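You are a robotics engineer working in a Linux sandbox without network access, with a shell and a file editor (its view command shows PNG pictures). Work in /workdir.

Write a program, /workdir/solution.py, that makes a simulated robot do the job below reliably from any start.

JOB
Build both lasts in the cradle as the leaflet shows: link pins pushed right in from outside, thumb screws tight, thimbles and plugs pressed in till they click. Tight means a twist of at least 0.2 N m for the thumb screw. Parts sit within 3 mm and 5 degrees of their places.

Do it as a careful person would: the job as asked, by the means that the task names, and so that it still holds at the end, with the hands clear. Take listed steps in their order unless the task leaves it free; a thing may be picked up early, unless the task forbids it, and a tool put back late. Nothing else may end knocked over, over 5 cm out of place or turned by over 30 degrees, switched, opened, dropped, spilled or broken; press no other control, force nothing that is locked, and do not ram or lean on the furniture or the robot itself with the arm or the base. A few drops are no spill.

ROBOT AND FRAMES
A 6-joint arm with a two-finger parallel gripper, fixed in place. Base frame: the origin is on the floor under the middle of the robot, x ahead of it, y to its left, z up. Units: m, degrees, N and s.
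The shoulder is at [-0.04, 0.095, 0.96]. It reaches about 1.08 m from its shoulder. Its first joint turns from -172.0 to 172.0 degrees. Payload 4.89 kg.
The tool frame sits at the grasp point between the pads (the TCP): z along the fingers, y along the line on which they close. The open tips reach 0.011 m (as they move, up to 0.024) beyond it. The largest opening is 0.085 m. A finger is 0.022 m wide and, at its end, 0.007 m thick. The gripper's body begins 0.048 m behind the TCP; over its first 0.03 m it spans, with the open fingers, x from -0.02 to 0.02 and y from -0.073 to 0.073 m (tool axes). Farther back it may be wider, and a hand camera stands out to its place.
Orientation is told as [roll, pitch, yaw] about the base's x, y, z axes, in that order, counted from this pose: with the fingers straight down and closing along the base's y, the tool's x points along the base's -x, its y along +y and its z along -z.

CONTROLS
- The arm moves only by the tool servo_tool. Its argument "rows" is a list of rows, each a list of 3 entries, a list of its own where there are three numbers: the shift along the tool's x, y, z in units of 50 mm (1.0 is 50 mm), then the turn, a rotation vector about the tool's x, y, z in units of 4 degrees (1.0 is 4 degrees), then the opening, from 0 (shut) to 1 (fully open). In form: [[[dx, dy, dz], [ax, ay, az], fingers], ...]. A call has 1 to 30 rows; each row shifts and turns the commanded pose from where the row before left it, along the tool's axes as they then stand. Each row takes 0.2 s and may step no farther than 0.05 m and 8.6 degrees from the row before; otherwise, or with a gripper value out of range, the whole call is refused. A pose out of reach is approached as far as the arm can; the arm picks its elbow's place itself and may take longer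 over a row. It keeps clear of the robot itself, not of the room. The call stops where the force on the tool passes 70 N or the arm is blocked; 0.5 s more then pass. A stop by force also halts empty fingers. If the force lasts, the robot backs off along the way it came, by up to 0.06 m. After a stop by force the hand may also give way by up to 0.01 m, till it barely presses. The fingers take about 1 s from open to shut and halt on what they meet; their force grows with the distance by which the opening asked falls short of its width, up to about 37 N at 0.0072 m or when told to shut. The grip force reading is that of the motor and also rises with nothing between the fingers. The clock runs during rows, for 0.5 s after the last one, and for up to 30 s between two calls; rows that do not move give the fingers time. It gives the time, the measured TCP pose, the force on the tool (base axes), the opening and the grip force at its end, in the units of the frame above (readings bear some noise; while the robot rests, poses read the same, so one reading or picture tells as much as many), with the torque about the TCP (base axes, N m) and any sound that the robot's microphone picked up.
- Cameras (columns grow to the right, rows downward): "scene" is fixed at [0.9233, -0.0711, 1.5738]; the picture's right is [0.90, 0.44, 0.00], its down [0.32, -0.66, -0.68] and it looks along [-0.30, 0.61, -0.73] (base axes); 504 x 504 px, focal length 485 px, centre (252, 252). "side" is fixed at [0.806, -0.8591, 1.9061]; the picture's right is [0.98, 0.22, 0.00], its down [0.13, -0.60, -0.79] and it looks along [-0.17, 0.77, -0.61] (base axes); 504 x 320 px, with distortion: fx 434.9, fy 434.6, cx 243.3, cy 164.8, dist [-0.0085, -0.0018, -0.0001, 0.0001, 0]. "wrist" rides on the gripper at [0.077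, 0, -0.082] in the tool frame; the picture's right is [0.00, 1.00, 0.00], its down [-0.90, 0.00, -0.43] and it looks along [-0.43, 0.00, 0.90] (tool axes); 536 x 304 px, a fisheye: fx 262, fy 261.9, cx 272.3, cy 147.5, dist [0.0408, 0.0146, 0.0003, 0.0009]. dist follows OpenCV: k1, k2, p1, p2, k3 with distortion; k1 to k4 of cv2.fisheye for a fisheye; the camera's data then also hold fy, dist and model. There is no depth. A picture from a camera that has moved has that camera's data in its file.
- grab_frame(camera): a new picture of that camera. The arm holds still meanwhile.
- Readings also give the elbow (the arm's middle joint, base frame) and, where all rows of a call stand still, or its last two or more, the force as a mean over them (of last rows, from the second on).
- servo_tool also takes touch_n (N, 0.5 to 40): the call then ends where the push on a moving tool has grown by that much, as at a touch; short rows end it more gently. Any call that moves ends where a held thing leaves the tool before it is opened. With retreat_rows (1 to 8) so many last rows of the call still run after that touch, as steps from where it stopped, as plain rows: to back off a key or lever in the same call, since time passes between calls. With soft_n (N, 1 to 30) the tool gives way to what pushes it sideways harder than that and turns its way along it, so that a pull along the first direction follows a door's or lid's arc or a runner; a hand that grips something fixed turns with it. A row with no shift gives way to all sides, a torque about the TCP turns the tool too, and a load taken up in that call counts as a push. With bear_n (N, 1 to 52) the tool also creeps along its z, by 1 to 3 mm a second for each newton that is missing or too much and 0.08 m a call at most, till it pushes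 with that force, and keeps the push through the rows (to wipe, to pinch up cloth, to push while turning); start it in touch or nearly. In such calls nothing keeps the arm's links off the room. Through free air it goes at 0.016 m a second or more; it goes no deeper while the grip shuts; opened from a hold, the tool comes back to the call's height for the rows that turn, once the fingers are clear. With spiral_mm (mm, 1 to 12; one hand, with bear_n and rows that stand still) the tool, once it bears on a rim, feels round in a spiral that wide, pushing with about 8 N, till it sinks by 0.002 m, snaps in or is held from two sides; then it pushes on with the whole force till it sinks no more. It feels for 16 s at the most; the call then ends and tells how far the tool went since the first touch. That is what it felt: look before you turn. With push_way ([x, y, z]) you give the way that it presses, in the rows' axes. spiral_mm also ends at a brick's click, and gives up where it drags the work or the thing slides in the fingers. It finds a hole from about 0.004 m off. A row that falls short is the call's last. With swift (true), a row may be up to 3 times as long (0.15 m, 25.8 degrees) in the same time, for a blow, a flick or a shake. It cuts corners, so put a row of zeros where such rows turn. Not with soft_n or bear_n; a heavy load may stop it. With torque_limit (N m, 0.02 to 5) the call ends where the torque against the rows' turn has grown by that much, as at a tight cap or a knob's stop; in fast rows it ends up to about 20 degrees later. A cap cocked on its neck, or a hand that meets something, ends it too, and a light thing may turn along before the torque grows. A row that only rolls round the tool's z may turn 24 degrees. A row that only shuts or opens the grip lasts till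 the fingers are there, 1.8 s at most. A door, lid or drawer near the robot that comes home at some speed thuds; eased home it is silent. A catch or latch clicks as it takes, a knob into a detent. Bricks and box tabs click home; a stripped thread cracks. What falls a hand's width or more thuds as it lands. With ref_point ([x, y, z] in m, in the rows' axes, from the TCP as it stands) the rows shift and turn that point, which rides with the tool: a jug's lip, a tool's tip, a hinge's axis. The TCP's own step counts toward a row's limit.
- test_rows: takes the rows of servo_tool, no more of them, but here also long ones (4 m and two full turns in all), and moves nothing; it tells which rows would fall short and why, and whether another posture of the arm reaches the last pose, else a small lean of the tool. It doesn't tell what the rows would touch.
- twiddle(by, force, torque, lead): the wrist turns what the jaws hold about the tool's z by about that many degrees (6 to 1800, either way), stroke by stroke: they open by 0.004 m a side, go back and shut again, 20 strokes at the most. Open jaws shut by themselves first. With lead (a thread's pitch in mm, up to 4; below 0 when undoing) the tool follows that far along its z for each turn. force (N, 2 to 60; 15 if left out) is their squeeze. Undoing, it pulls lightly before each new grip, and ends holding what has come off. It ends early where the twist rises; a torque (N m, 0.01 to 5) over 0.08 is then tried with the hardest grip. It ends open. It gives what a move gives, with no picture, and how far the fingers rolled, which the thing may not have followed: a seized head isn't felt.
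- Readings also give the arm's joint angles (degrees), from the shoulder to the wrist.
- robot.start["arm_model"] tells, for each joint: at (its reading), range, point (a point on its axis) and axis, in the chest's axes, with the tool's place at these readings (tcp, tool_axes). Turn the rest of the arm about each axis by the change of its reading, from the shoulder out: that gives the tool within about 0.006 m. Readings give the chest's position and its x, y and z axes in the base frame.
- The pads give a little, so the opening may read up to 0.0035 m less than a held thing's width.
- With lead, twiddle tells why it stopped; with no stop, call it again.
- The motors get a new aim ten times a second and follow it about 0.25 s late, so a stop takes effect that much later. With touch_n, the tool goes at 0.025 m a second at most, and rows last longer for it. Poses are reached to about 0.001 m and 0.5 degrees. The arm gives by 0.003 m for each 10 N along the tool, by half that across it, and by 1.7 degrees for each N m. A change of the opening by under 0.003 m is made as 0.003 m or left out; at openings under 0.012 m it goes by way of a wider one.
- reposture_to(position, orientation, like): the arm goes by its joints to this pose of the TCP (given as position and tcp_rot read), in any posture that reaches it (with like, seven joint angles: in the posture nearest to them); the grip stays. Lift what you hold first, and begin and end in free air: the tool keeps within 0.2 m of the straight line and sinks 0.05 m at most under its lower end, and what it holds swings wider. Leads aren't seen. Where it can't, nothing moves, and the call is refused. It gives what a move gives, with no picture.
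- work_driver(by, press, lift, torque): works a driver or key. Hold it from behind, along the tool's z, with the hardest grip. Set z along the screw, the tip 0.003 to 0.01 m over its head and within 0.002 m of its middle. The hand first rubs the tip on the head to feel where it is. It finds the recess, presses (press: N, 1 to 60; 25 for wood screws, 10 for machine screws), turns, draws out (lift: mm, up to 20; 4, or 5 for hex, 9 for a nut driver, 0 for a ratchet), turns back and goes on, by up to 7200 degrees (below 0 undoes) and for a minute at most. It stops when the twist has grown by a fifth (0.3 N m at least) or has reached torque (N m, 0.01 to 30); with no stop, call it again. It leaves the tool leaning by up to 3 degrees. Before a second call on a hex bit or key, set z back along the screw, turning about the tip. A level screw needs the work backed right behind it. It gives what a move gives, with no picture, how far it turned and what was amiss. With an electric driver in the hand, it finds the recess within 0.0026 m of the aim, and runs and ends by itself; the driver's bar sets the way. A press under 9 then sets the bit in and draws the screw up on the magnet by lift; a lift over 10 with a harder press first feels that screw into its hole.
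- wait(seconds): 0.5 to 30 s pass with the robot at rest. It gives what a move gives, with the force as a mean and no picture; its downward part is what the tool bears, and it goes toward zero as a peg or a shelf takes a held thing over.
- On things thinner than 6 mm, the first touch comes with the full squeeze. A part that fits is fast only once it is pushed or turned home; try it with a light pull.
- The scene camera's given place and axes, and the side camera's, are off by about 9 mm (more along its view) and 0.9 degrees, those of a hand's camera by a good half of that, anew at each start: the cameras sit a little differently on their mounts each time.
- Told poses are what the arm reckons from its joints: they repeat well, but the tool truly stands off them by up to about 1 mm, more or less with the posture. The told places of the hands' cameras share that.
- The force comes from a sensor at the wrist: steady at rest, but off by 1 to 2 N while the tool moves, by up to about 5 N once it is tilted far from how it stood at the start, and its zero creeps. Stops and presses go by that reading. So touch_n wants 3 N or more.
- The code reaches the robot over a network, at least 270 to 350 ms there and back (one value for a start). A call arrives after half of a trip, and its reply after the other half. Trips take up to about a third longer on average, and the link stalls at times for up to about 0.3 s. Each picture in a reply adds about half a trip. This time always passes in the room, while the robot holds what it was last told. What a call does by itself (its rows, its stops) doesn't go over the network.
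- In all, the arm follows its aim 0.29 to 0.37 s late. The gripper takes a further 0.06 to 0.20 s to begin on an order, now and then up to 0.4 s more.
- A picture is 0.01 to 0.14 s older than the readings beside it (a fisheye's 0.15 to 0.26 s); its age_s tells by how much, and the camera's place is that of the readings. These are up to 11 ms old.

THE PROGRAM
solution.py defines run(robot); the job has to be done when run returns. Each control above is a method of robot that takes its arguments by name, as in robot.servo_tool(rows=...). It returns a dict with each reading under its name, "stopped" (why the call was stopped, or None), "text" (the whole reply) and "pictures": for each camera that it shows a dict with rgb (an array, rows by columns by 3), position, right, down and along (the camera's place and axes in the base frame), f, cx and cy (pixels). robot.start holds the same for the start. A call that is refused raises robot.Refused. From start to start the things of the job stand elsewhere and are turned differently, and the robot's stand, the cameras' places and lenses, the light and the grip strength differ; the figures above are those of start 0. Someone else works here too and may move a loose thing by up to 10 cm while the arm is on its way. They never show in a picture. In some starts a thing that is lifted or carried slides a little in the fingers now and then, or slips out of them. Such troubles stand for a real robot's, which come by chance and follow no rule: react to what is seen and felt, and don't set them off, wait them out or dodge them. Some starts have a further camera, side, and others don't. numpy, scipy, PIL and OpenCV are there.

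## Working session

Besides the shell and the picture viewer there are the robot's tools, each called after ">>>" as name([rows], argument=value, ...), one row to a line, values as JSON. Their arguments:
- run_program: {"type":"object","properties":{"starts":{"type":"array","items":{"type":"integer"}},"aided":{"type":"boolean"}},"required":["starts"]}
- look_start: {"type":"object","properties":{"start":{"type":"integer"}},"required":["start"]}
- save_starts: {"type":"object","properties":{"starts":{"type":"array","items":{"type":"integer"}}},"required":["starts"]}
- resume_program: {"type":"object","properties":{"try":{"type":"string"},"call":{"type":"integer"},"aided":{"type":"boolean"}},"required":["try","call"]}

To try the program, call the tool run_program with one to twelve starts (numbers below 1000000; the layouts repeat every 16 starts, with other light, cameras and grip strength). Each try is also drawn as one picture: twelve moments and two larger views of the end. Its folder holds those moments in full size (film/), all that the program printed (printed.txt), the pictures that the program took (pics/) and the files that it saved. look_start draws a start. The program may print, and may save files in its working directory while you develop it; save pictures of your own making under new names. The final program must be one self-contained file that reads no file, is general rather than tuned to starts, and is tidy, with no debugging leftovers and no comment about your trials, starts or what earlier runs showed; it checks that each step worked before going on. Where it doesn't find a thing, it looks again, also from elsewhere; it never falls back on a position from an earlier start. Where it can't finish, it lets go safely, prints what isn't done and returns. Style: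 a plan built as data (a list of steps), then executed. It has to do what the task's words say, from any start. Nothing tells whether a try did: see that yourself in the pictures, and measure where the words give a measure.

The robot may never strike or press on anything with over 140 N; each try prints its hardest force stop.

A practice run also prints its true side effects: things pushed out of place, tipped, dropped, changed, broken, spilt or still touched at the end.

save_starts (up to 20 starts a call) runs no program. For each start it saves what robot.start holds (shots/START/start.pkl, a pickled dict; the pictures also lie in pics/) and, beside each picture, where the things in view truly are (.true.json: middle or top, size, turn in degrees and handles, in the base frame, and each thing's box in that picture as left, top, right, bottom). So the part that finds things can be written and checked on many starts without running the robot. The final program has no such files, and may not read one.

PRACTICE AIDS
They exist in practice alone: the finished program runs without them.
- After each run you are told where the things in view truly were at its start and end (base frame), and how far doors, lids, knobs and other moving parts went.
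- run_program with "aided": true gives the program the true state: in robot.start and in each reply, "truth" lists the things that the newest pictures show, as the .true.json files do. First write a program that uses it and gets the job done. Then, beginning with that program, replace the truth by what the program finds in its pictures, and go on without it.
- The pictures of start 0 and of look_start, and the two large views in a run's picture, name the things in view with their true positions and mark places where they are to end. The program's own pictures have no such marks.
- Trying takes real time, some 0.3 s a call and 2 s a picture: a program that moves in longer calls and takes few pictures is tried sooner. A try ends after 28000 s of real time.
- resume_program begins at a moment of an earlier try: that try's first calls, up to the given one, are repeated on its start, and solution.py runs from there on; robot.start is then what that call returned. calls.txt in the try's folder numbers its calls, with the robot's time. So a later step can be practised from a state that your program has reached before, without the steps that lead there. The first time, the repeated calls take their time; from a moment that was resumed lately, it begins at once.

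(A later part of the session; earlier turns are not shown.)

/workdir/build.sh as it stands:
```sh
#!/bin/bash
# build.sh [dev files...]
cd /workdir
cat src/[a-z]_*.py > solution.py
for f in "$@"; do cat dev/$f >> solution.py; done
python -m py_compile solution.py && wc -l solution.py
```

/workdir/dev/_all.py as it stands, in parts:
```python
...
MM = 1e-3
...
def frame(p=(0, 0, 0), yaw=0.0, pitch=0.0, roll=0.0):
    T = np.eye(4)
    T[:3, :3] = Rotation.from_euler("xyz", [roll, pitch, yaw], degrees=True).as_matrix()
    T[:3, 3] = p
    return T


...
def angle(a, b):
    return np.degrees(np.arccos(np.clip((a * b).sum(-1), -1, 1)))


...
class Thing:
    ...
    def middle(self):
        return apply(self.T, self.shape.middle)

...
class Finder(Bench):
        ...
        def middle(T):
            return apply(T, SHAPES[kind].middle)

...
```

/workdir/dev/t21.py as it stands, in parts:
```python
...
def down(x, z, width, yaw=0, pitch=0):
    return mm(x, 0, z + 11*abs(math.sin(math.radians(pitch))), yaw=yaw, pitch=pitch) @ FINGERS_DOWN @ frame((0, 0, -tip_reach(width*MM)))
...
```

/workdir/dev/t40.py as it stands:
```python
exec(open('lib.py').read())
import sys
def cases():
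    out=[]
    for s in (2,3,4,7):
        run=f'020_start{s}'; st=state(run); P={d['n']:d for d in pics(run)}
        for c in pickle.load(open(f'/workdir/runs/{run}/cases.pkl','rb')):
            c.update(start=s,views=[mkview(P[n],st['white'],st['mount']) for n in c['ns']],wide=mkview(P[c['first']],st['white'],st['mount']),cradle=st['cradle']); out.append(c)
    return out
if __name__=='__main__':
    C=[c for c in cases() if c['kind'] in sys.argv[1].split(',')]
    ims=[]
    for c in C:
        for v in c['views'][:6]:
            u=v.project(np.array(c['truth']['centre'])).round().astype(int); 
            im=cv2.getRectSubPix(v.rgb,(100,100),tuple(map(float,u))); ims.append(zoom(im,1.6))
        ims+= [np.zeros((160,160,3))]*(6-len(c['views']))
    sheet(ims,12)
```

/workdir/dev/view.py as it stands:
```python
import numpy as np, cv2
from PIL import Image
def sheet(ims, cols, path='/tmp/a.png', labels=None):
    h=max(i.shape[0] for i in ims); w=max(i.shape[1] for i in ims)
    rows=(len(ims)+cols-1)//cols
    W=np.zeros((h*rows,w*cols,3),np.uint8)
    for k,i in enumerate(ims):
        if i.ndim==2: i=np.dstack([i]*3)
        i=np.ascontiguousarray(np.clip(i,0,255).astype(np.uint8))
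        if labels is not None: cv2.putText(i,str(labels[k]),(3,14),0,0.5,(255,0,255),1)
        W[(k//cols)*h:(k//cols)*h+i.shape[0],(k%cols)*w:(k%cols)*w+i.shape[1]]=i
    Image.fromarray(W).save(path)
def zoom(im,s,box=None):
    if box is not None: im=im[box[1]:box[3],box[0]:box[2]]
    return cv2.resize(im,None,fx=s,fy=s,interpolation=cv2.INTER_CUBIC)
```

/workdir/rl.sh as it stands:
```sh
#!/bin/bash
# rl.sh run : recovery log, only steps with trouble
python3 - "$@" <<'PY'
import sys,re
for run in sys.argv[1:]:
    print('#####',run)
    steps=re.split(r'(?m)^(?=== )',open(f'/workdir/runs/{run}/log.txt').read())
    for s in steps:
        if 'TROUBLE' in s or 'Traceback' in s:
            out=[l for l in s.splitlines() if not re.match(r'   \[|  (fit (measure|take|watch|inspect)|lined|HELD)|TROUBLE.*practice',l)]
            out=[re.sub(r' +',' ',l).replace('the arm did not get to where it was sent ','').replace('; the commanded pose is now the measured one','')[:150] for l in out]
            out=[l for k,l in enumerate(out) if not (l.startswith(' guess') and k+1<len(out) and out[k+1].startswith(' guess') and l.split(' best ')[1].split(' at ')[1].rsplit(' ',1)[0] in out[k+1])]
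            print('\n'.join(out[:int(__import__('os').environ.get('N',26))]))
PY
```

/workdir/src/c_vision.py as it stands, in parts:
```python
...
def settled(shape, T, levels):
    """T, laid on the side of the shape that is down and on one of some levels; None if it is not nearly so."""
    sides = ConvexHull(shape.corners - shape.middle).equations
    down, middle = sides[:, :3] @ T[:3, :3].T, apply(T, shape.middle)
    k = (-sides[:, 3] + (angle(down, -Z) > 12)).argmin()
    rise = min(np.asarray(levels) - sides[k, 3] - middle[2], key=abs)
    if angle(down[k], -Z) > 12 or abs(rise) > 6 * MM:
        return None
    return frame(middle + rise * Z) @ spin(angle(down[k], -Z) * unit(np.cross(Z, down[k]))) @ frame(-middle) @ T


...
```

```bash
cd /workdir; N=40 ./rl.sh 028_start1 028_start5 028_start9
```

```text
##### 028_start1
== STEP 8 [136] push in the left front pin
 TAKE link pin at [-161, 399, 26] w=13.5 cost=-100 lean=0 err [0.2 1.1 0.2] 90.6 tilt 90
DROP link pin [141] 8 23 at [-107, 309, 52]
 letgo link pin [0. 0. 0. 0. 0. 0.] at [-99, 294, 52]
 SURVEY 146 {'link pin': 1}
 guess link pin near [-107, 283, 20] views 6 best 0.40 at [-107, 283, 17] 1s
 LYING link pin s=0.70 n=226 at [-106, 282, 19] z-axis [ 0.12 -0.13 0.98] err [0.1 0.4 0.7] -91.6 tilt 84
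 TAKE link pin at [-106, 282, 19] w=13.5 cost=-97 lean=5 err [0.1 0.3 0.7] -91.6 tilt 84
 letgo link pin [ 0.4 0.6 0.8 -0.1 0.2 0. ] at [-10, 71, 35]
== STEP 9 [191] push in the right front pin
 TAKE link pin at [-125, -419, 26] w=13.5 cost=-100 lean=0 err [1.4 0.5 0.2] 90.1 tilt 90
DROP link pin [196] 19 23 at [-32, -146, 17]
 letgo link pin [0. 0. 0. 0. 0. 0.] at [-21, -137, 54]
 SURVEY 201 {'link pin': 1}
 guess link pin near [-15, -93, 32] views 4 best 0.24 at [-23, -94, 9] 1s
 LYING link pin NO s=0.53 n=70 at [-19, -91, 5] z-axis [-0.17 0.06 0.98] err [ -6.6 -43.8 10.1] -177.5 tilt 96
 guess link pin near [-27, -134, 0] views 6 best 0.35 at [-27, -134, 3] 1s
 LYING link pin s=0.68 n=208 at [-26, -133, 2] z-axis [ 0.08 -0.12 0.99] err [ 2.8 -0.6 0.4] 84.6 tilt 96
 TAKE link pin at [-26, -133, 2] w=13.5 cost=-89 lean=0 err [ 2.8 -0.6 0.4] 84.6 tilt 96
 letgo link pin [ 0.2 0.1 -1.2 -0.1 -0. -0.1] at [-20, -220, -3]
 guess link pin near [-21, -221, -3] views 6 best 0.45 at [-21, -221, -3] 1s
 LYING link pin s=0.64 n=197 at [-21, -221, -1] z-axis [-0.11 -0.11 0.99] err [ 1.2 -0. 2.4] 92.5 tilt 85
 TAKE link pin at [-21, -221, -1] w=13.5 cost=-97 lean=0 err [1.2 0.3 2.3] 92.5 tilt 85
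 letgo link pin [-0.4 -0.3 -0.6 -0.2 -0.3 -0.2] at [-20, -220, -3]
 guess link pin near [-20, -220, -4] views 6 best 0.44 at [-21, -221, -1] 1s
 LYING link pin s=0.71 n=212 at [-20, -220, -3] z-axis [0.05 0.17 0.98] err [1.1 0.2 0.8] 93.1 tilt 85
 TAKE link pin at [-20, -220, -3] w=13.5 cost=-97 lean=5 err [1.1 0.1 0.8] 93.1 tilt 85
 letgo link pin [-0.4 0.3 0.7 -0.1 0.5 -0.1] at [-9, -70, 35]
== STEP 10 [298] push in the left rear pin
 TAKE link pin at [-162, 353, 26] w=13.5 cost=-100 lean=0 err [0.1 0.8 0.2] 90.4 tilt 90
DROP link pin [303] 5 20 at [-136, 307, 50]
 letgo link pin [0. 0. 0. 0. 0. 0.] at [-128, 292, 50]
 SURVEY 308 {'link pin': 1}
 guess link pin near [-122, 325, 16] views 6 best 0.50 at [-125, 325, 19] 1s
 LYING link pin s=0.63 n=208 at [-122, 325, 19] z-axis [ 0.17 -0.05 0.98] err [1.5 0.9 0.7] 86.0 tilt 85
 TAKE link pin at [-122, 325, 19] w=5.5 cost=23 lean=3 err [1.5 0.8 0.8] 86.0 tilt 85
 letgo link pin [ 0.1 -0.5 -0. 0.1 0. -0.1] at [-120, 200, -3]
 guess link pin near [-121, 199, -4] views 6 best 0.47 at [-121, 199, -4] 1s
 LYING link pin s=0.74 n=225 at [-121, 199, -3] z-axis [ 0.17 -0.05 0.98] err [-0.7 0.6 0.6] 86.5 tilt 85
 TAKE link pin at [-121, 199, -3] w=13.5 cost=-97 lean=5 err [-0.7 0.5 0.6] 86.5 tilt 85
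 letgo link pin [-0.8 -0.5 0.6 0.1 0.2 0.1] at [-46, 69, 35]
== STEP 11 [371] push in the right rear pin
 TAKE link pin at [-134, -373, 26] w=13.5 cost=-100 lean=0 err [0.7 0.7 0.2] 90.3 tilt 90
DROP link pin [376] 18 20 at [-44, -127, 67]
 letgo link pin [0. 0. 0. 0. 0. 0.] at [-44, -127, 67]
 SURVEY 381 {'link pin': 1}
 guess link pin near [-48, -92, 37] views 5 best 0.22 at [-36, -108, 37] 1s
 LYING link pin NO s=0.44 n=77 at [-45, -94, 12] z-axis [-0.37 -0.53 0.76] err [44.2 15.1 7.5] -166.5 tilt 90
 guess link pin near [-47, -221, -2] views 6 best 0.46 at [-46, -220, -3] 1s
 LYING link pin s=0.71 n=218 at [-46, -221, -3] z-axis [-0.05 -0.17 0.98] err [-1. -0.6 0.7] -90.5 tilt 85
 TAKE link pin at [-46, -221, -3] w=13.5 cost=-97 lean=5 err [-1. -0.7 0.6] -90.5 tilt 85
 letgo link pin [-1.1 0.5 0.5 -0.2 0.3 -0.3] at [-45, -69, 35]
##### 028_start5
== STEP 9 [162] push in the right front pin
 TAKE link pin at [-152, -313, 26] w=13.5 cost=-100 lean=0 err [0.6 0.3 0.8] 90.1 tilt 90
DROP link pin [167] 4 19 at [-141, -276, 55]
 letgo link pin [0. 0. 0. 0. 0. 0.] at [-135, -258, 55]
 SURVEY 172 {'link pin': 1}
 guess link pin near [-132, -277, 19] views 6 best 0.36 at [-130, -277, 17] 1s
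 LYING link pin s=0.71 n=206 at [-130, -277, 19] z-axis [ 0.17 -0.06 0.98] err [0.3 0.2 1.3] 87.6 tilt 85
 MAKE ROOM link pin
 TAKE link pin at [-157, -267, 26] w=13.5 cost=-97 lean=0 err [0.3 0.3 0.8] 88.4 tilt 90
 letgo link pin [ 0.2 -0.7 -0.5 -0.2 -0.3 0. ] at [-160, -180, -3]
 guess link pin near [-129, -276, 18] views 6 best 0.42 at [-129, -276, 18] 1s
 LYING link pin s=0.69 n=238 at [-130, -277, 19] z-axis [-0.04 0.17 0.98] err [ 0.5 -0.1 1.3] 87.9 tilt 85
 TAKE link pin at [-130, -277, 19] w=5.5 cost=28 lean=3 err [0.5 0.1 1.3] 87.9 tilt 85
 letgo link pin [ 0.5 0.3 0.1 0.1 0. -0.1] at [40, -220, -3]
 guess link pin near [40, -220, -3] views 6 best 0.42 at [40, -220, -3] 1s
 LYING link pin s=0.63 n=212 at [41, -220, -3] z-axis [ 0.17 -0.05 0.98] err [1.8 0.2 1.4] 88.1 tilt 85
 TAKE link pin at [41, -220, -3] w=13.5 cost=-97 lean=5 err [ 1.8 -0.1 1.4] 88.1 tilt 85
 letgo link pin [ 0. -0. 1. 0.1 0.5 -0.2] at [-11, -70, 35]
== STEP 10 [257] push in the left rear pin
 guess link pin near [-160, -180, -4] views 6 best 0.49 at [-160, -180, -4] 1s
 LYING link pin s=0.72 n=240 at [-160, -181, -3] z-axis [ 0.17 -0.05 0.98] err [0.4 0. 1.3] 90.8 tilt 85
 TAKE link pin at [-160, -181, -3] w=13.5 cost=-97 lean=5 err [ 0.4 -0.2 1.3] 90.8 tilt 85
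DROP link pin [273] 10 28 at [-184, 51, 20]
 letgo link pin [0. 0. 0. 0. 0. 0.] at [-183, 74, 19]
 SURVEY 278 {'link pin': 1}
 guess link pin near [-169, 64, -5] views 6 best 0.45 at [-171, 64, -6] 1s
 LYING link pin s=0.66 n=216 at [-171, 63, -3] z-axis [ 0.11 -0.14 0.98] err [0.3 1.1 1.1] 75.7 tilt 85
 TAKE link pin at [-171, 63, -3] w=13.5 cost=-97 lean=5 err [0.3 0.9 1.3] 75.7 tilt 85
 letgo link pin [ 3.3 1.1 6.2 -2.9 0.7 -0.3] at [-43, 68, 35]
== STEP 11 [324] push in the right rear pin
 TAKE link pin at [-154, 407, 26] w=13.5 cost=-100 lean=0 err [0.3 0. 0.8] 89.5 tilt 90
DROP link pin [331] 27 41 at [-18, 107, 119]
 letgo link pin [0. 0. 0. 0. 0. 0.] at [-19, 89, 118]
 SURVEY 336 {'link pin': 1}
 guess link pin near [-31, 28, -3] views 6 best 0.18 at [-32, 27, -2] 1s
 LYING link pin NO s=0.55 n=82 at [-19, 29, 8] z-axis [-0.47 -0.17 0.87] err [ 16.7 38.5 -26.4] -7.9 tilt 90
 guess link pin near [48, -1, 32] views 6 best 0.16 at [51, 2, 30] 1s
 LYING link pin NO s=0.34 n=119 at [53, 2, 30] z-axis [0.43 0.24 0.87] err [ 53. -66.4 35.6] -178.7 tilt 90
 guess link pin near [-21, -19, 16] views 5 best 0.17 at [-23, -24, 8] 1s
 LYING link pin NO s=0.48 n=91 at [-25, -25, 10] z-axis [0.09 0.14 0.99] err [ 1. 48.5 -24.2] 14.7 tilt 90
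 guess link pin near [45, 9, 5] views 6 best 0.17 at [43, 10, 3] 1s
 LYING link pin NO s=0.42 n=120 at [45, 14, 7] z-axis [ 0.09 -0.13 0.99] err [-61.6 51.5 -19.3] -9.6 tilt 90
 guess link pin near [-24, 97, 9] views 3 best 0.24 at [-24, 97, 9] 1s
 LYING link pin s=0.52 n=98 at [-26, 98, 7] z-axis [-0.13 0.09 0.99] err [-11.7 34. -22.1] -169.2 tilt 90
 guess link pin near [-31, 26, 0] views 4 best 0.26 at [-33, 26, 0] 1s
 LYING link pin NO s=0.49 n=76 at [-20, 29, 5] z-axis [-0.17 0.04 0.98] err [ 16.2 35.6 -33.4] 1.8 tilt 90
 guess link pin near [-28, -24, 9] views 4 best 0.20 at [-26, -27, 6] 1s
 LYING link pin NO s=0.41 n=96 at [-51, -23, 7] z-axis [ 0.12 -0.11 0.99] err [ 38.3 -45.4 -34.6] -176.5 tilt 90
 guess link pin near [-137, 89, 5] views 5 best 0.32 at [-148, 91, -5] 1s
 LYING link pin NO s=0.60 n=61 at [-140, 88, -3] z-axis [-0.06 -0.17 0.98] err [ -6.2 -100.1 -22. ] 87.0 tilt 90
 guess link pin near [-32, 108, 27] views 6 best 0.20 at [-24, 126, 13] 1s
 LYING link pin s=0.55 n=96 at [-24, 94, 5] z-axis [-0.17 0.04 0.98] err [ 17. -28.6 -23.2] 1.5 tilt 90
 MAKE ROOM link pin
TROUBLE [475] the link pin can't be gripped where it lies
 SURVEY 476 {'link pin': 1}
 guess link pin near [-32, 25, 3] views 4 best 0.26 at [-32, 25, 3] 1s
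 LYING link pin NO s=0.58 n=68 at [-20, 31, 5] z-axis [-0.17 0.05 0.98] err [ 13.4 34.6 -33.5] -2.2 tilt 90
 guess link pin near [52, -2, 33] views 6 best 0.15 at [52, -2, 31] 1s
 LYING link pin NO s=0.40 n=133 at [55, -5, 26] z-axis [0.42 0.33 0.84] err [48.9 76.8 24. ] -9.5 tilt 90
 guess link pin near [-54, -17, 8] views 5 best 0.18 at [-55, -20, 3] 1s
 LYING link pin NO s=0.51 n=103 at [-23, -24, 5] z-axis [ 0.04 -0.17 0.98] err [ 17.2 -41.9 -34.3] 178.2 tilt 90
 guess link pin near [-118, 87, 3] views 5 best 0.25 at [-142, 91, 0] 1s
 LYING link pin NO s=0.71 n=88 at [-140, 94, -3] z-axis [-0.07 -0.17 0.98] err [ -11.5 -100.8 -22.4] 86.3 tilt 90
 guess link pin near [-48, 98, 3] views 3 best 0.28 at [-64, 103, 3] 0s
 LYING link pin s=0.50 n=74 at [-24, 93, 5] z-axis [-0.17 0.04 0.98] err [ 17.1 -26.9 -23.4] 0.7 tilt 90
 guess link pin near [-31, 26, 0] views 4 best 0.26 at [-33, 26, 2] 0s
 LYING link pin NO s=0.43 n=111 at [-21, 24, 16] z-axis [0.41 0.28 0.87] err [ -8.1 -47.5 -17.1] -173.1 tilt 90
 guess link pin near [-137, 89, 5] views 5 best 0.33 at [-147, 90, -3] 1s
 LYING link pin NO s=0.67 n=65 at [-140, 94, -3] z-axis [-0.06 -0.17 0.98] err [ -12.2 -100.3 -22.5] 87.0 tilt 90
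##### 028_start9
== STEP 8 [138] push in the left front pin
 TAKE link pin at [-139, 391, 26] w=13.5 cost=-100 lean=0 err [ 0.9 -0.6 0.1] 90.0 tilt 90
DROP link pin [143] 18 22 at [-21, 154, 16]
 letgo link pin [0. 0. 0. 0. 0. 0.] at [-15, 141, 50]
 SURVEY 148 {'link pin': 1}
 guess link pin near [-18, 93, 30] views 4 best 0.16 at [-21, 94, 7] 1s
 LYING link pin NO s=0.49 n=69 at [-19, 93, 5] z-axis [-0.17 0.06 0.98] err [-0. 46.1 -3.7] -8.9 tilt 96
 guess link pin near [-16, 138, 3] views 6 best 0.40 at [-18, 138, 1] 1s
 LYING link pin s=0.74 n=227 at [-16, 138, 2] z-axis [-0.1 0.09 0.99] err [0.8 1. 0. ] 89.0 tilt 96
 TAKE link pin at [-16, 138, 2] w=13.5 cost=-89 lean=0 err [0.8 1. 0. ] 89.0 tilt 96
 letgo link pin [-0.2 0.1 -1. -0.3 -0.2 0.3] at [-20, 200, -3]
 guess link pin near [-18, 200, -6] views 6 best 0.44 at [-17, 201, -6] 1s
 LYING link pin s=0.68 n=205 at [-20, 200, -1] z-axis [-0.11 -0.11 0.99] err [0.4 0.3 2.2] 89.3 tilt 85
 TAKE link pin at [-20, 200, -1] w=13.5 cost=-97 lean=0 err [ 0.4 -0.1 2.2] 89.3 tilt 85
 letgo link pin [ 0.1 0.2 -0.6 0.2 -0.1 0. ] at [-20, 200, -3]
 guess link pin near [-18, 200, -6] views 6 best 0.43 at [-16, 200, -6] 1s
 LYING link pin s=0.72 n=222 at [-20, 199, -1] z-axis [0.11 0.11 0.99] err [1.4 0.2 2.3] 89.9 tilt 85
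 TAKE link pin at [-20, 199, -1] w=13.5 cost=-97 lean=0 err [1.4 0.5 2.2] 89.9 tilt 85
 letgo link pin [-0.2 0.2 -1. -0.2 -0.1 -0.1] at [-20, 200, -3]
 guess link pin near [-18, 200, -6] views 6 best 0.43 at [-17, 201, -6] 1s
 LYING link pin s=0.68 n=202 at [-20, 200, -3] z-axis [-0.06 -0.17 0.98] err [ 0.6 -0.2 0.7] 88.8 tilt 85
 TAKE link pin at [-20, 200, -3] w=13.5 cost=-97 lean=5 err [ 0.6 -0.3 0.6] 88.8 tilt 85
 letgo link pin [-1.1 -0.6 0.7 -0.2 0.3 0.1] at [-10, 70, 35]
== STEP 11 [304] push in the right rear pin
 TAKE link pin at [-178, -327, 26] w=13.5 cost=-100 lean=0 err [ 0.7 -0.2 0.1] 89.7 tilt 90
DROP link pin [309] 9 19 at [-109, -228, 15]
 letgo link pin [0. 0. 0. 0. 0. 0.] at [-101, -215, 15]
 SURVEY 314 {'link pin': 1}
 guess link pin near [-107, -227, -3] views 6 best 0.49 at [-108, -228, -5] 1s
 LYING link pin s=0.72 n=221 at [-108, -228, -3] z-axis [0.16 0.08 0.98] err [ 0.1 -0.9 0.7] 91.4 tilt 85
 TAKE link pin at [-108, -228, -3] w=13.5 cost=-97 lean=5 err [ 0.1 -1. 0.6] 91.4 tilt 85
 letgo link pin [-0.1 -0.3 1. -0.2 0.2 -0.2] at [-45, -69, 35]
```

```bash
cd /workdir && cat dev/t47.py dev/runall.sh dev/lib.py | head -120
```

```text
exec(open('t40.py').read().split("if __name__")[0])
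import os
NAMES={'thimble':'steel thimble','plug':'size plug'}
def gather(pat='.'):
    out=[]; rng=np.random.default_rng(0)
    for c in cases() if re.match(pat,'20/') or pat.startswith('20') else ():
        things=[Thing(k,T) for k,T,_ in c['things']]+[Thing('peg',c['cradle']@mm(x,y)) for x,y in PEGS]
        out.append(dict(tag=f"20/{c['start']}",kind=c['kind'],point=np.array(c['truth']['centre'])+rng.normal(0,.004,3),things=things,views=c['views'],hints=[],truth=[c['truth']],cradle=c['cradle']))
    for run in sorted(os.path.basename(f) for f in glob.glob('../runs/023_*') if re.match(pat,'23/'+f.split('start')[1]+'/')):
        P=pics(run); n0=0; seen=set(); prev=''; st=state(run)
        for l in open(f'../runs/{run}/log.txt'):
            if l.startswith('== STEP'): s=state(run,int(l.split('[')[1].split(']')[0])); side=1 if 'left' in l else -1
            if 'picture' in l: last=int(l.split()[-1])
            if l.startswith('  guess') and not prev.startswith('  guess'):
                kind=l.split('guess ')[1].split(' near')[0]; p=np.array(eval(l.split('near ')[1].split(' views')[0]))
                key=(kind,s['index'],tuple(p//25))
                if key not in seen:
                    seen.add(key); th=[Thing(d['kind'],d['T'],built=d['built']) for d in s['things']]
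                    th.remove(max([t for t in th if t.kind==kind and not t.built],key=lambda t:side*t.middle@s['cradle'][:3,1]))
                    out.append(dict(tag=f"23/{run[9:]}/{P[last]['n']}",kind=kind,point=apply(s['cradle'],p*MM),things=th,views=[mkview(d,st['white'],st['mount']) for d in P[last-5:last+1]],hints=[],truth=P[last]['truth'],cradle=s['cradle']))
            prev=l
    for f in sorted(glob.glob('../runs/*/cases.pkl')):
        run=f.split('/')[2]
        if run<'024' or not re.match('/'.join(pat.split('/')[:2]),f'{run[1:3]}/{run[9:]}/'): continue
        P=pics(run); st=state(run); seen=set()
        for c in pickle.load(open(f,'rb')):
            key=(c['kind'],tuple(c['point']//0.025))
            if key in seen: continue
            seen.add(key)
            out.append(dict(tag=f"{run[1:3]}/{run[9:]}/{c['last']}",kind=c['kind'],point=c['point'],things=[Thing(*t) for t in c['things']],hints=c['hints'],truth=c['truth'],cradle=st['cradle'],views=[mkview(d,st['white'],st['mount']) for d in P if c['first']<d['n']<=c['last']]))
    return out
def exam(c):
    f=Finder(None); f.cradle=c['cradle']; f.views_of=lambda p:c['views']
    if not any(t.kind=='pin support' for t in c['things']):
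        c['things']+=[Thing(k,t.T@U,t,U) for t in c['things'] if t.kind=='tray' for k,U in TRAY_FITTINGS]
    for t in c['things']:
        for tr in c['things']:
            if tr.kind=='tray':
                for k,U in IN_TRAY:
                    if k==t.kind and norm(offset(tr.T@U,t.T))<1: t.tray,t.in_tray=tr,U
    f.things=c['things']
    return f.examine(c['kind'],c['point'],c['things'],c['hints'])
_fl=fit_lying; LAST={}
def fit_lying(*a):
    r=_fl(*a); LAST['r']=r[0] if r else None; return r
_gs=guesses
def guesses(*a):
    r=_gs(*a); LAST['g']=max(x[0] for x in r); LAST['v']=len(a[2]); return r
if __name__=='__main__':
    for c in gather(*sys.argv[2:3]):
        if c['kind'] not in sys.argv[1] or (len(sys.argv)>2 and not re.match(sys.argv[2],c['tag'])): continue
        LAST.clear(); r=exam(c); q=r or LAST.get('r'); s=f"{c['tag']} {c['kind'][-5:]} {(apply(inv(c['cradle']),c['point'])*1e3).round().astype(int).tolist()} g={LAST['g']:.2f}/{LAST['v']}"
        if q:
            m=apply(q.T,SHAPES[c['kind']].middle); tr=[t for t in c['truth'] if t['name']==NAMES.get(c['kind'],c['kind'])]
            e=min(((m-t['centre'])*1e3 for t in tr),key=norm)
            s+=f" {'OK' if r else 'no'} s={q.support:.2f} n={q.count} {'flat' if q.doubt[2]==0 else ''} e={e.round(1).tolist() if norm(e)<30 else '-'}"
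        print(s,flush=True)
(timeout 1100 sh -c 'for p in 24/5/ 24/8/ 26/8/ 26/11/ 27/11/; do python t47.py "$0" $p; done' "$1" > /tmp/p1.txt 2>&1 &) ; timeout 1100 sh -c 'for p in 24/6/ 24/10/ 24/11/ 26/10/; do python t47.py "$0" $p; done' "$1" > /tmp/p2.txt 2>&1
import glob as _g
exec(compile(''.join(open(f).read() for f in sorted(_g.glob('/workdir/src/[a-z]_*.py'))),'/workdir/dev/_all.py','exec'))
open('/workdir/dev/_all.py','w').write(''.join(open(f).read() for f in sorted(_g.glob('/workdir/src/[a-z]_*.py'))))
import pickle, time, glob
from view import *
np.set_printoptions(precision=2,suppress=True,linewidth=200)
def draw(view,items,k=3,box=None,gain=1.0):
    im=np.ascontiguousarray(np.clip(zoom(view.rgb*gain,k),0,255).astype(np.uint8))
    for shape,T in items:
        eye=apply(inv(T),view.T[:3,3])
        for c,col in ((shape.outline(eye),(255,0,0)),(shape.rims(eye),(255,255,0))):
            if len(c[0]):
                uv=view.project(apply(T,c[0]))
                for p,ok in zip(uv,view.shows(uv)): cv2.circle(im,tuple(np.round((p+.5)*k-.5).astype(int)),1,col if ok else (0,0,255),-1)
    return im if box is None else im[int(box[1]*k):int(box[3]*k),int(box[0]*k):int(box[2]*k)]
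def mkview(d, white=(1,1,1), mount=np.eye(4), margin=1.5):
    r=d['tcp_rot']; T=frame(d['tcp'],r[2],r[1],r[0])@FINGERS_DOWN; v=View({**d,'position':apply(T,CAMERA_AT)},white,mount); v.tool=T
    if margin is None: return v
    v=v.without(apply(v.tool,box(*r)) for r in finger_boxes(d["opening"])+(-1.5,1.5))
    return v
def pose_of(kind,T): return np.r_[apply(T,SHAPES[kind].middle)*1000,heading(T)]
def pics(run): return pickle.load(open(f'/workdir/runs/{run}/pics.pkl','rb'))
def state(run,n=None):
    fs=sorted(glob.glob(f'/workdir/runs/{run}/state_*.pkl'),key=lambda f:int(f.split('_')[-1][:-4]))
    return pickle.load(open(fs[-1] if n is None else f'/workdir/runs/{run}/state_{n}.pkl','rb'))
```

```bash
cd /workdir/dev && (timeout 500 python t47.py "link pin" 28/9/ > /tmp/b1.txt 2>&1 &); timeout 500 python t47.py "link pin" 28/1/ > /tmp/b2.txt 2>&1; sleep 2; cat /tmp/b1.txt /tmp/b2.txt
cd /workdir && python - <<'EOF'
p='src/c_vision.py'; s=open(p).read()
old=s[s.index("    k = (-sides[:, 3] + (angle(down, -Z) > 12)).argmin()"):s.index("    return frame(middle + rise * Z)")]
new='''    if angle(down, -Z).min() > 12:
        return None
    k = (-sides[:, 3] + (angle(down, -Z) > 12)).argmin()
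    k = (-sides[:, 3] + (angle(down, down[k]) > 6)).argmin()
    rise = min(np.asarray(levels) - sides[k, 3] - middle[2], key=abs)
    if abs(rise) > 6 * MM:
        return None
'''
s=s.replace(old,new); open(p,'w').write(s)
EOF
cd dev; (timeout 500 python t47.py "link pin" 28/9/ > /tmp/b1.txt 2>&1 &); timeout 500 python t47.py "link pin" 28/1/ > /tmp/b2.txt 2>&1; sleep 2; cat /tmp/b1.txt /tmp/b2.txt
```

```text
28/9/170 k pin [-10, 70, 35] g=0.16/4 no s=0.49 n=69 flat e=-
28/9/183 k pin [-20, 160, 3] g=0.40/6 OK s=0.74 n=227  e=[1.2, 0.3, 0.1]
28/9/206 k pin [-20, 200, -3] g=0.44/6 OK s=0.68 n=205 flat e=[0.2, -0.3, 2.2]
28/9/336 k pin [-120, -240, 3] g=0.49/6 OK s=0.72 n=221 flat e=[1.0, 0.1, 0.6]
28/1/168 k pin [-120, 290, 25] g=0.40/6 OK s=0.70 n=226 flat e=[0.1, 0.4, 0.7]
28/1/223 k pin [-10, -70, 35] g=0.24/4 no s=0.53 n=70 flat e=-
28/1/236 k pin [-30, -155, 3] g=0.35/6 OK s=0.68 n=208  e=[-1.0, 2.5, 0.7]
28/1/260 k pin [-20, -220, -3] g=0.45/6 OK s=0.64 n=197 flat e=[-1.1, 0.6, 2.3]
28/1/330 k pin [-140, 325, 25] g=0.50/6 OK s=0.63 n=208 flat e=[0.5, 1.7, 0.7]
28/1/353 k pin [-120, 200, -3] g=0.47/6 OK s=0.74 n=225 flat e=[-0.8, -0.1, 0.7]
28/1/403 k pin [-45, -69, 35] g=0.22/5 no s=0.44 n=77  e=-
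28/1/416 k pin [-50, -200, 3] g=0.46/6 OK s=0.71 n=218 flat e=[-1.1, 0.2, 0.7]
28/9/170 k pin [-10, 70, 35] g=0.16/4 no s=0.49 n=69 flat e=-
28/9/183 k pin [-20, 160, 3] g=0.40/6 OK s=0.74 n=227  e=[1.2, 0.3, 0.1]
28/9/206 k pin [-20, 200, -3] g=0.44/6 OK s=0.66 n=194 flat e=[-0.1, -0.5, 0.6]
28/9/336 k pin [-120, -240, 3] g=0.49/6 OK s=0.72 n=221 flat e=[1.0, 0.1, 0.6]
28/1/168 k pin [-120, 290, 25] g=0.40/6 OK s=0.70 n=226 flat e=[0.1, 0.4, 0.7]
28/1/223 k pin [-10, -70, 35] g=0.24/4 no s=0.53 n=71 flat e=-
28/1/236 k pin [-30, -155, 3] g=0.35/6 OK s=0.68 n=208  e=[-1.0, 2.5, 0.7]
28/1/260 k pin [-20, -220, -3] g=0.45/6 OK s=0.64 n=190 flat e=[-1.1, 1.1, 0.7]
28/1/330 k pin [-140, 325, 25] g=0.50/6 OK s=0.63 n=208 flat e=[0.5, 1.7, 0.7]
28/1/353 k pin [-120, 200, -3] g=0.47/6 OK s=0.74 n=225 flat e=[-0.8, -0.1, 0.7]
28/1/403 k pin [-45, -69, 35] g=0.22/5 no s=0.44 n=77  e=-
28/1/416 k pin [-50, -200, 3] g=0.46/6 OK s=0.71 n=218 flat e=[-1.1, 0.2, 0.7]
```

```bash
cd /workdir && (cd dev && (sh runall.sh "link pin thumb screw thimble plug link plate cone block heel part left forepart right forepart" >/dev/null 2>&1 &) ); python -c "import black" 2>&1; python -c "import pyflakes" 2>&1; python -c "import pycodestyle" 2>&1; ./build.sh; awk 'length>120{print FILENAME":"FNR": "length}' src/*.py | wc -l; awk 'length>120{print FILENAME":"FNR": "$0}' src/*.py
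```

```text
Traceback (most recent call last):
  File "<string>", line 1, in <module>
    import black
ModuleNotFoundError: No module named 'black'
Traceback (most recent call last):
  File "<string>", line 1, in <module>
    import pyflakes
ModuleNotFoundError: No module named 'pyflakes'
Traceback (most recent call last):
  File "<string>", line 1, in <module>
    import pycodestyle
ModuleNotFoundError: No module named 'pycodestyle'
1833 solution.py
40
src/b_shapes.py:179:     return Shape([[(x, side * y, z) for x, y in ((11, 0), (11, 7), (-11, 7), (-11, 0))] for z in (-38, 0)], None, [rims])
src/b_shapes.py:206:     "link pin": Shape(apply(frame(pitch=-90), turned([(-61, 2.2), (-60, 2.75), (-13.1, 2.75), (-13, 6.3), (-12, 7), (-1, 7), (0, 6.3)])), STEEL),
src/b_shapes.py:207:     "thumb screw": Shape(turned([(-57, 3.5), (-56, 4), (-35.1, 4), (-35, 7), (-13.1, 7), (-13, 13), (-0.7, 13), (0, 12.4)]), YELLOW),
src/c_vision.py:193:     """Refines the frame T of a shape; spread tells how far it may shift and turn about its middle, in its own or other axes."""
src/c_vision.py:243:                 total += cv2.filter2D(np.float32(chart), -1, np.float32(inside - rim * rim_weight * inside.sum() / rim.sum()),
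src/c_vision.py:365:         total, seen = total + weight * cv2.remap(cv2.blur(odd, (3, 3)), np.float32(uv), None, cv2.INTER_LINEAR), seen + weight
src/c_vision.py:377:     return [frame(yaw=137.508 * k, pitch=math.degrees(math.acos(1 - (2 * k + 1) / count))) @ frame(yaw=roll) @ spin(90 * np.cross(axis, Z))
src/c_vision.py:392:         sights.append((view.close_up(point, cell, half), unexplained(wide, shape.colour, things), row * (2 * slack + 7) + column))
src/d_hand.py:70: BODY = np.array([((-20, 20), (-30, 30), (-70, -48)), ((-42, 42), (-45, 45), (-200, -64)), ((40, 106), (-22, 22), (-130, -72))])
src/e_bench.py:33:         self.relief = np.maximum(cv2.dilate(self.heights, np.ones((5, 5))), surroundings(self.chart.x, self.chart.y, 0.15))
src/e_bench.py:48:         if any(np.linalg.norm(self.points - joint, axis=1).min() < WRIST_RADIUS for joint in joints if joint[2] < BENCH_Z + 0.22):
src/e_bench.py:94:             way[1:1] = [shifted(T, -self.cradle[:3, 0] * max(0, apply(inv(self.cradle), T[:3, 3])[0] - CLEAR_OF_LEAFLET))
src/e_bench.py:107:         hull = np.vstack([grid.reshape(3, -1).T * MM for grid in hull] + [apply(self.in_hand, self.held.shape.skin[::2])])
src/e_bench.py:163:                 for result in search(kind, views, Chart(self.top, 0.38, 0.6), 12) if result.support > 0.6 and result.merit > 0.9]
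src/e_bench.py:165:             if self.missing()[kind] and all(overlap(SHAPES[kind], result.T, thing.shape, thing.T) < (0.05 if thing.kind in FLAT else 0.25)
src/e_bench.py:216:                 thing.shape.buries(apply(inv(thing.T) @ T, shape.skin[::3]), 3 * MM) for thing in near if thing.kind in WOODEN + FLAT)
src/e_bench.py:243:         odd = cv2.GaussianBlur(odd * (abs(chart.x) < 0.26) * (abs(chart.y) < 0.53), (0, 0), 0.4 * shape.radius / chart.CELL)
src/e_bench.py:278:                      for x, y, yaw in ((0, 0.3, turn), (0, 0.3, -turn), (-0.06, 0, 0), (0, -0.3, turn), (0, -0.3, -turn))]
src/f_grips.py:29:     "heel part": Handling((-55, 31), 54, 72, (((-52, 0, 36), Y, 55), ((-16, 0, 30), Y, 53), ((-19, 14, 25), Z, 50), ((-19, -14, 25), Z, 50)),
src/f_grips.py:31:     "cone block": Handling((38, 8), 41, 62, (((38, 0, 17), Y, 41), ((14, 0, 17), Y, 44), ((62, 0, 14), Y, 45), ((30, 5, 22), Z, 45), ((30, -5, 22), Z, 45)),
src/f_grips.py:33:     "link plate": Handling((0, -14), 6, 20, (((0, 0, -22), X, 58), ((0, 0, -22), Z, 44), ((0, 0, -8), Y, 6), ((0, 0, -36), Y, 6),
src/f_grips.py:64:         return not self.usual and (within(skin, hand_boxes(self.opening)[0], 1) or within(skin, finger_boxes(self.width * MM), -3))
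src/f_grips.py:81:     grips = [Grip(from_above(how.hold[0], how.hold[1] + up, how.width, pitch), how.width, how.opening, abs(pitch) + up - 100, True, True)
src/f_grips.py:90:             grips += [Grip(T @ U, width, opening, cost + 15 * min(rank, 2), builds=rank == 0 and ROUND.get(kind) is Z) for U, cost in shifts]
src/f_grips.py:105:     """The grips for which there is room at T and that suit a goal's attitude, as (frame, grip, goal), the best first."""
src/f_grips.py:113:         ways += [(total[k], twin, grips[k], goal) for k in np.flatnonzero((np.maximum(early, late) < STEEPEST) & (slope < 46))]
src/f_grips.py:155:     costs = np.linalg.norm(places - apply(T, shape.middle) * (1, 1, 0), axis=1) - 2.5 * np.minimum(space[chosen], shape.radius + 0.05)
src/f_grips.py:156:     turned = sorted((frame(yaw=heading(chart.T) + yaw) @ rest for yaw in range(0, 360, 30)), key=lambda U: norm(offset(T, U)[3:]))
src/f_grips.py:168:             spots = (spot for spot in itertools.islice(free_spots(kind, twin, rest, room), 600) if grip.has_room(spot, room))
src/g_handling.py:98:         return kind not in WOODEN and left < how.lead - 6 and beside < 4 and angle(T[:3, :3] @ how.way, seat[:3, :3] @ how.way) < 8
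src/g_handling.py:160:         near = [other for other in self.others(thing) if other.kind in HANDLING and not other.built and gap(other) < 0.06]
src/h_job.py:26:         rear, front = apply(self.part("heel part", side).T, (-0.029, 0, 0)), apply(self.part("forepart", side).T, (0.029, 0, 0))
src/h_job.py:44:         covers = [thing.corners for thing in self.things if thing.built and thing.kind not in ("heel part", *FOREPART.values())]
src/h_job.py:92:             tool, wide = self.nominal(side) @ mm(ahead, side * y) @ from_above(x, z, width), min((width + 15) * MM, FULL_OPENING)
src/h_job.py:146:                 raise Trouble(f"the {part.kind} stands {norm(miss[:2]):.1f} mm and {norm(miss[3:]):.1f} degrees off its place")
src/i_run.py:12:     put, square, push, tighten, press = Builder.build_in, Builder.square_up, Builder.push_home, Builder.tighten, Builder.press
src/i_run.py:15:     plan += for_both("set in the {} heel part", lambda side: [(put, "heel part", side, "forepart"), (square, side, "joint")])
src/i_run.py:16:     plan += for_both("put in the {} link plate", lambda side: [(put, "link plate", side, "joint"), (square, side, "joint")])
src/i_run.py:17:     plan += for_both("push in the {} front pin", lambda side: [(put, "link pin", side, "forepart"), (push, side, "front pin")])
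src/i_run.py:18:     plan += for_both("push in the {} rear pin", lambda side: [(put, "link pin", side, "heel part"), (push, side, "rear pin")])
```

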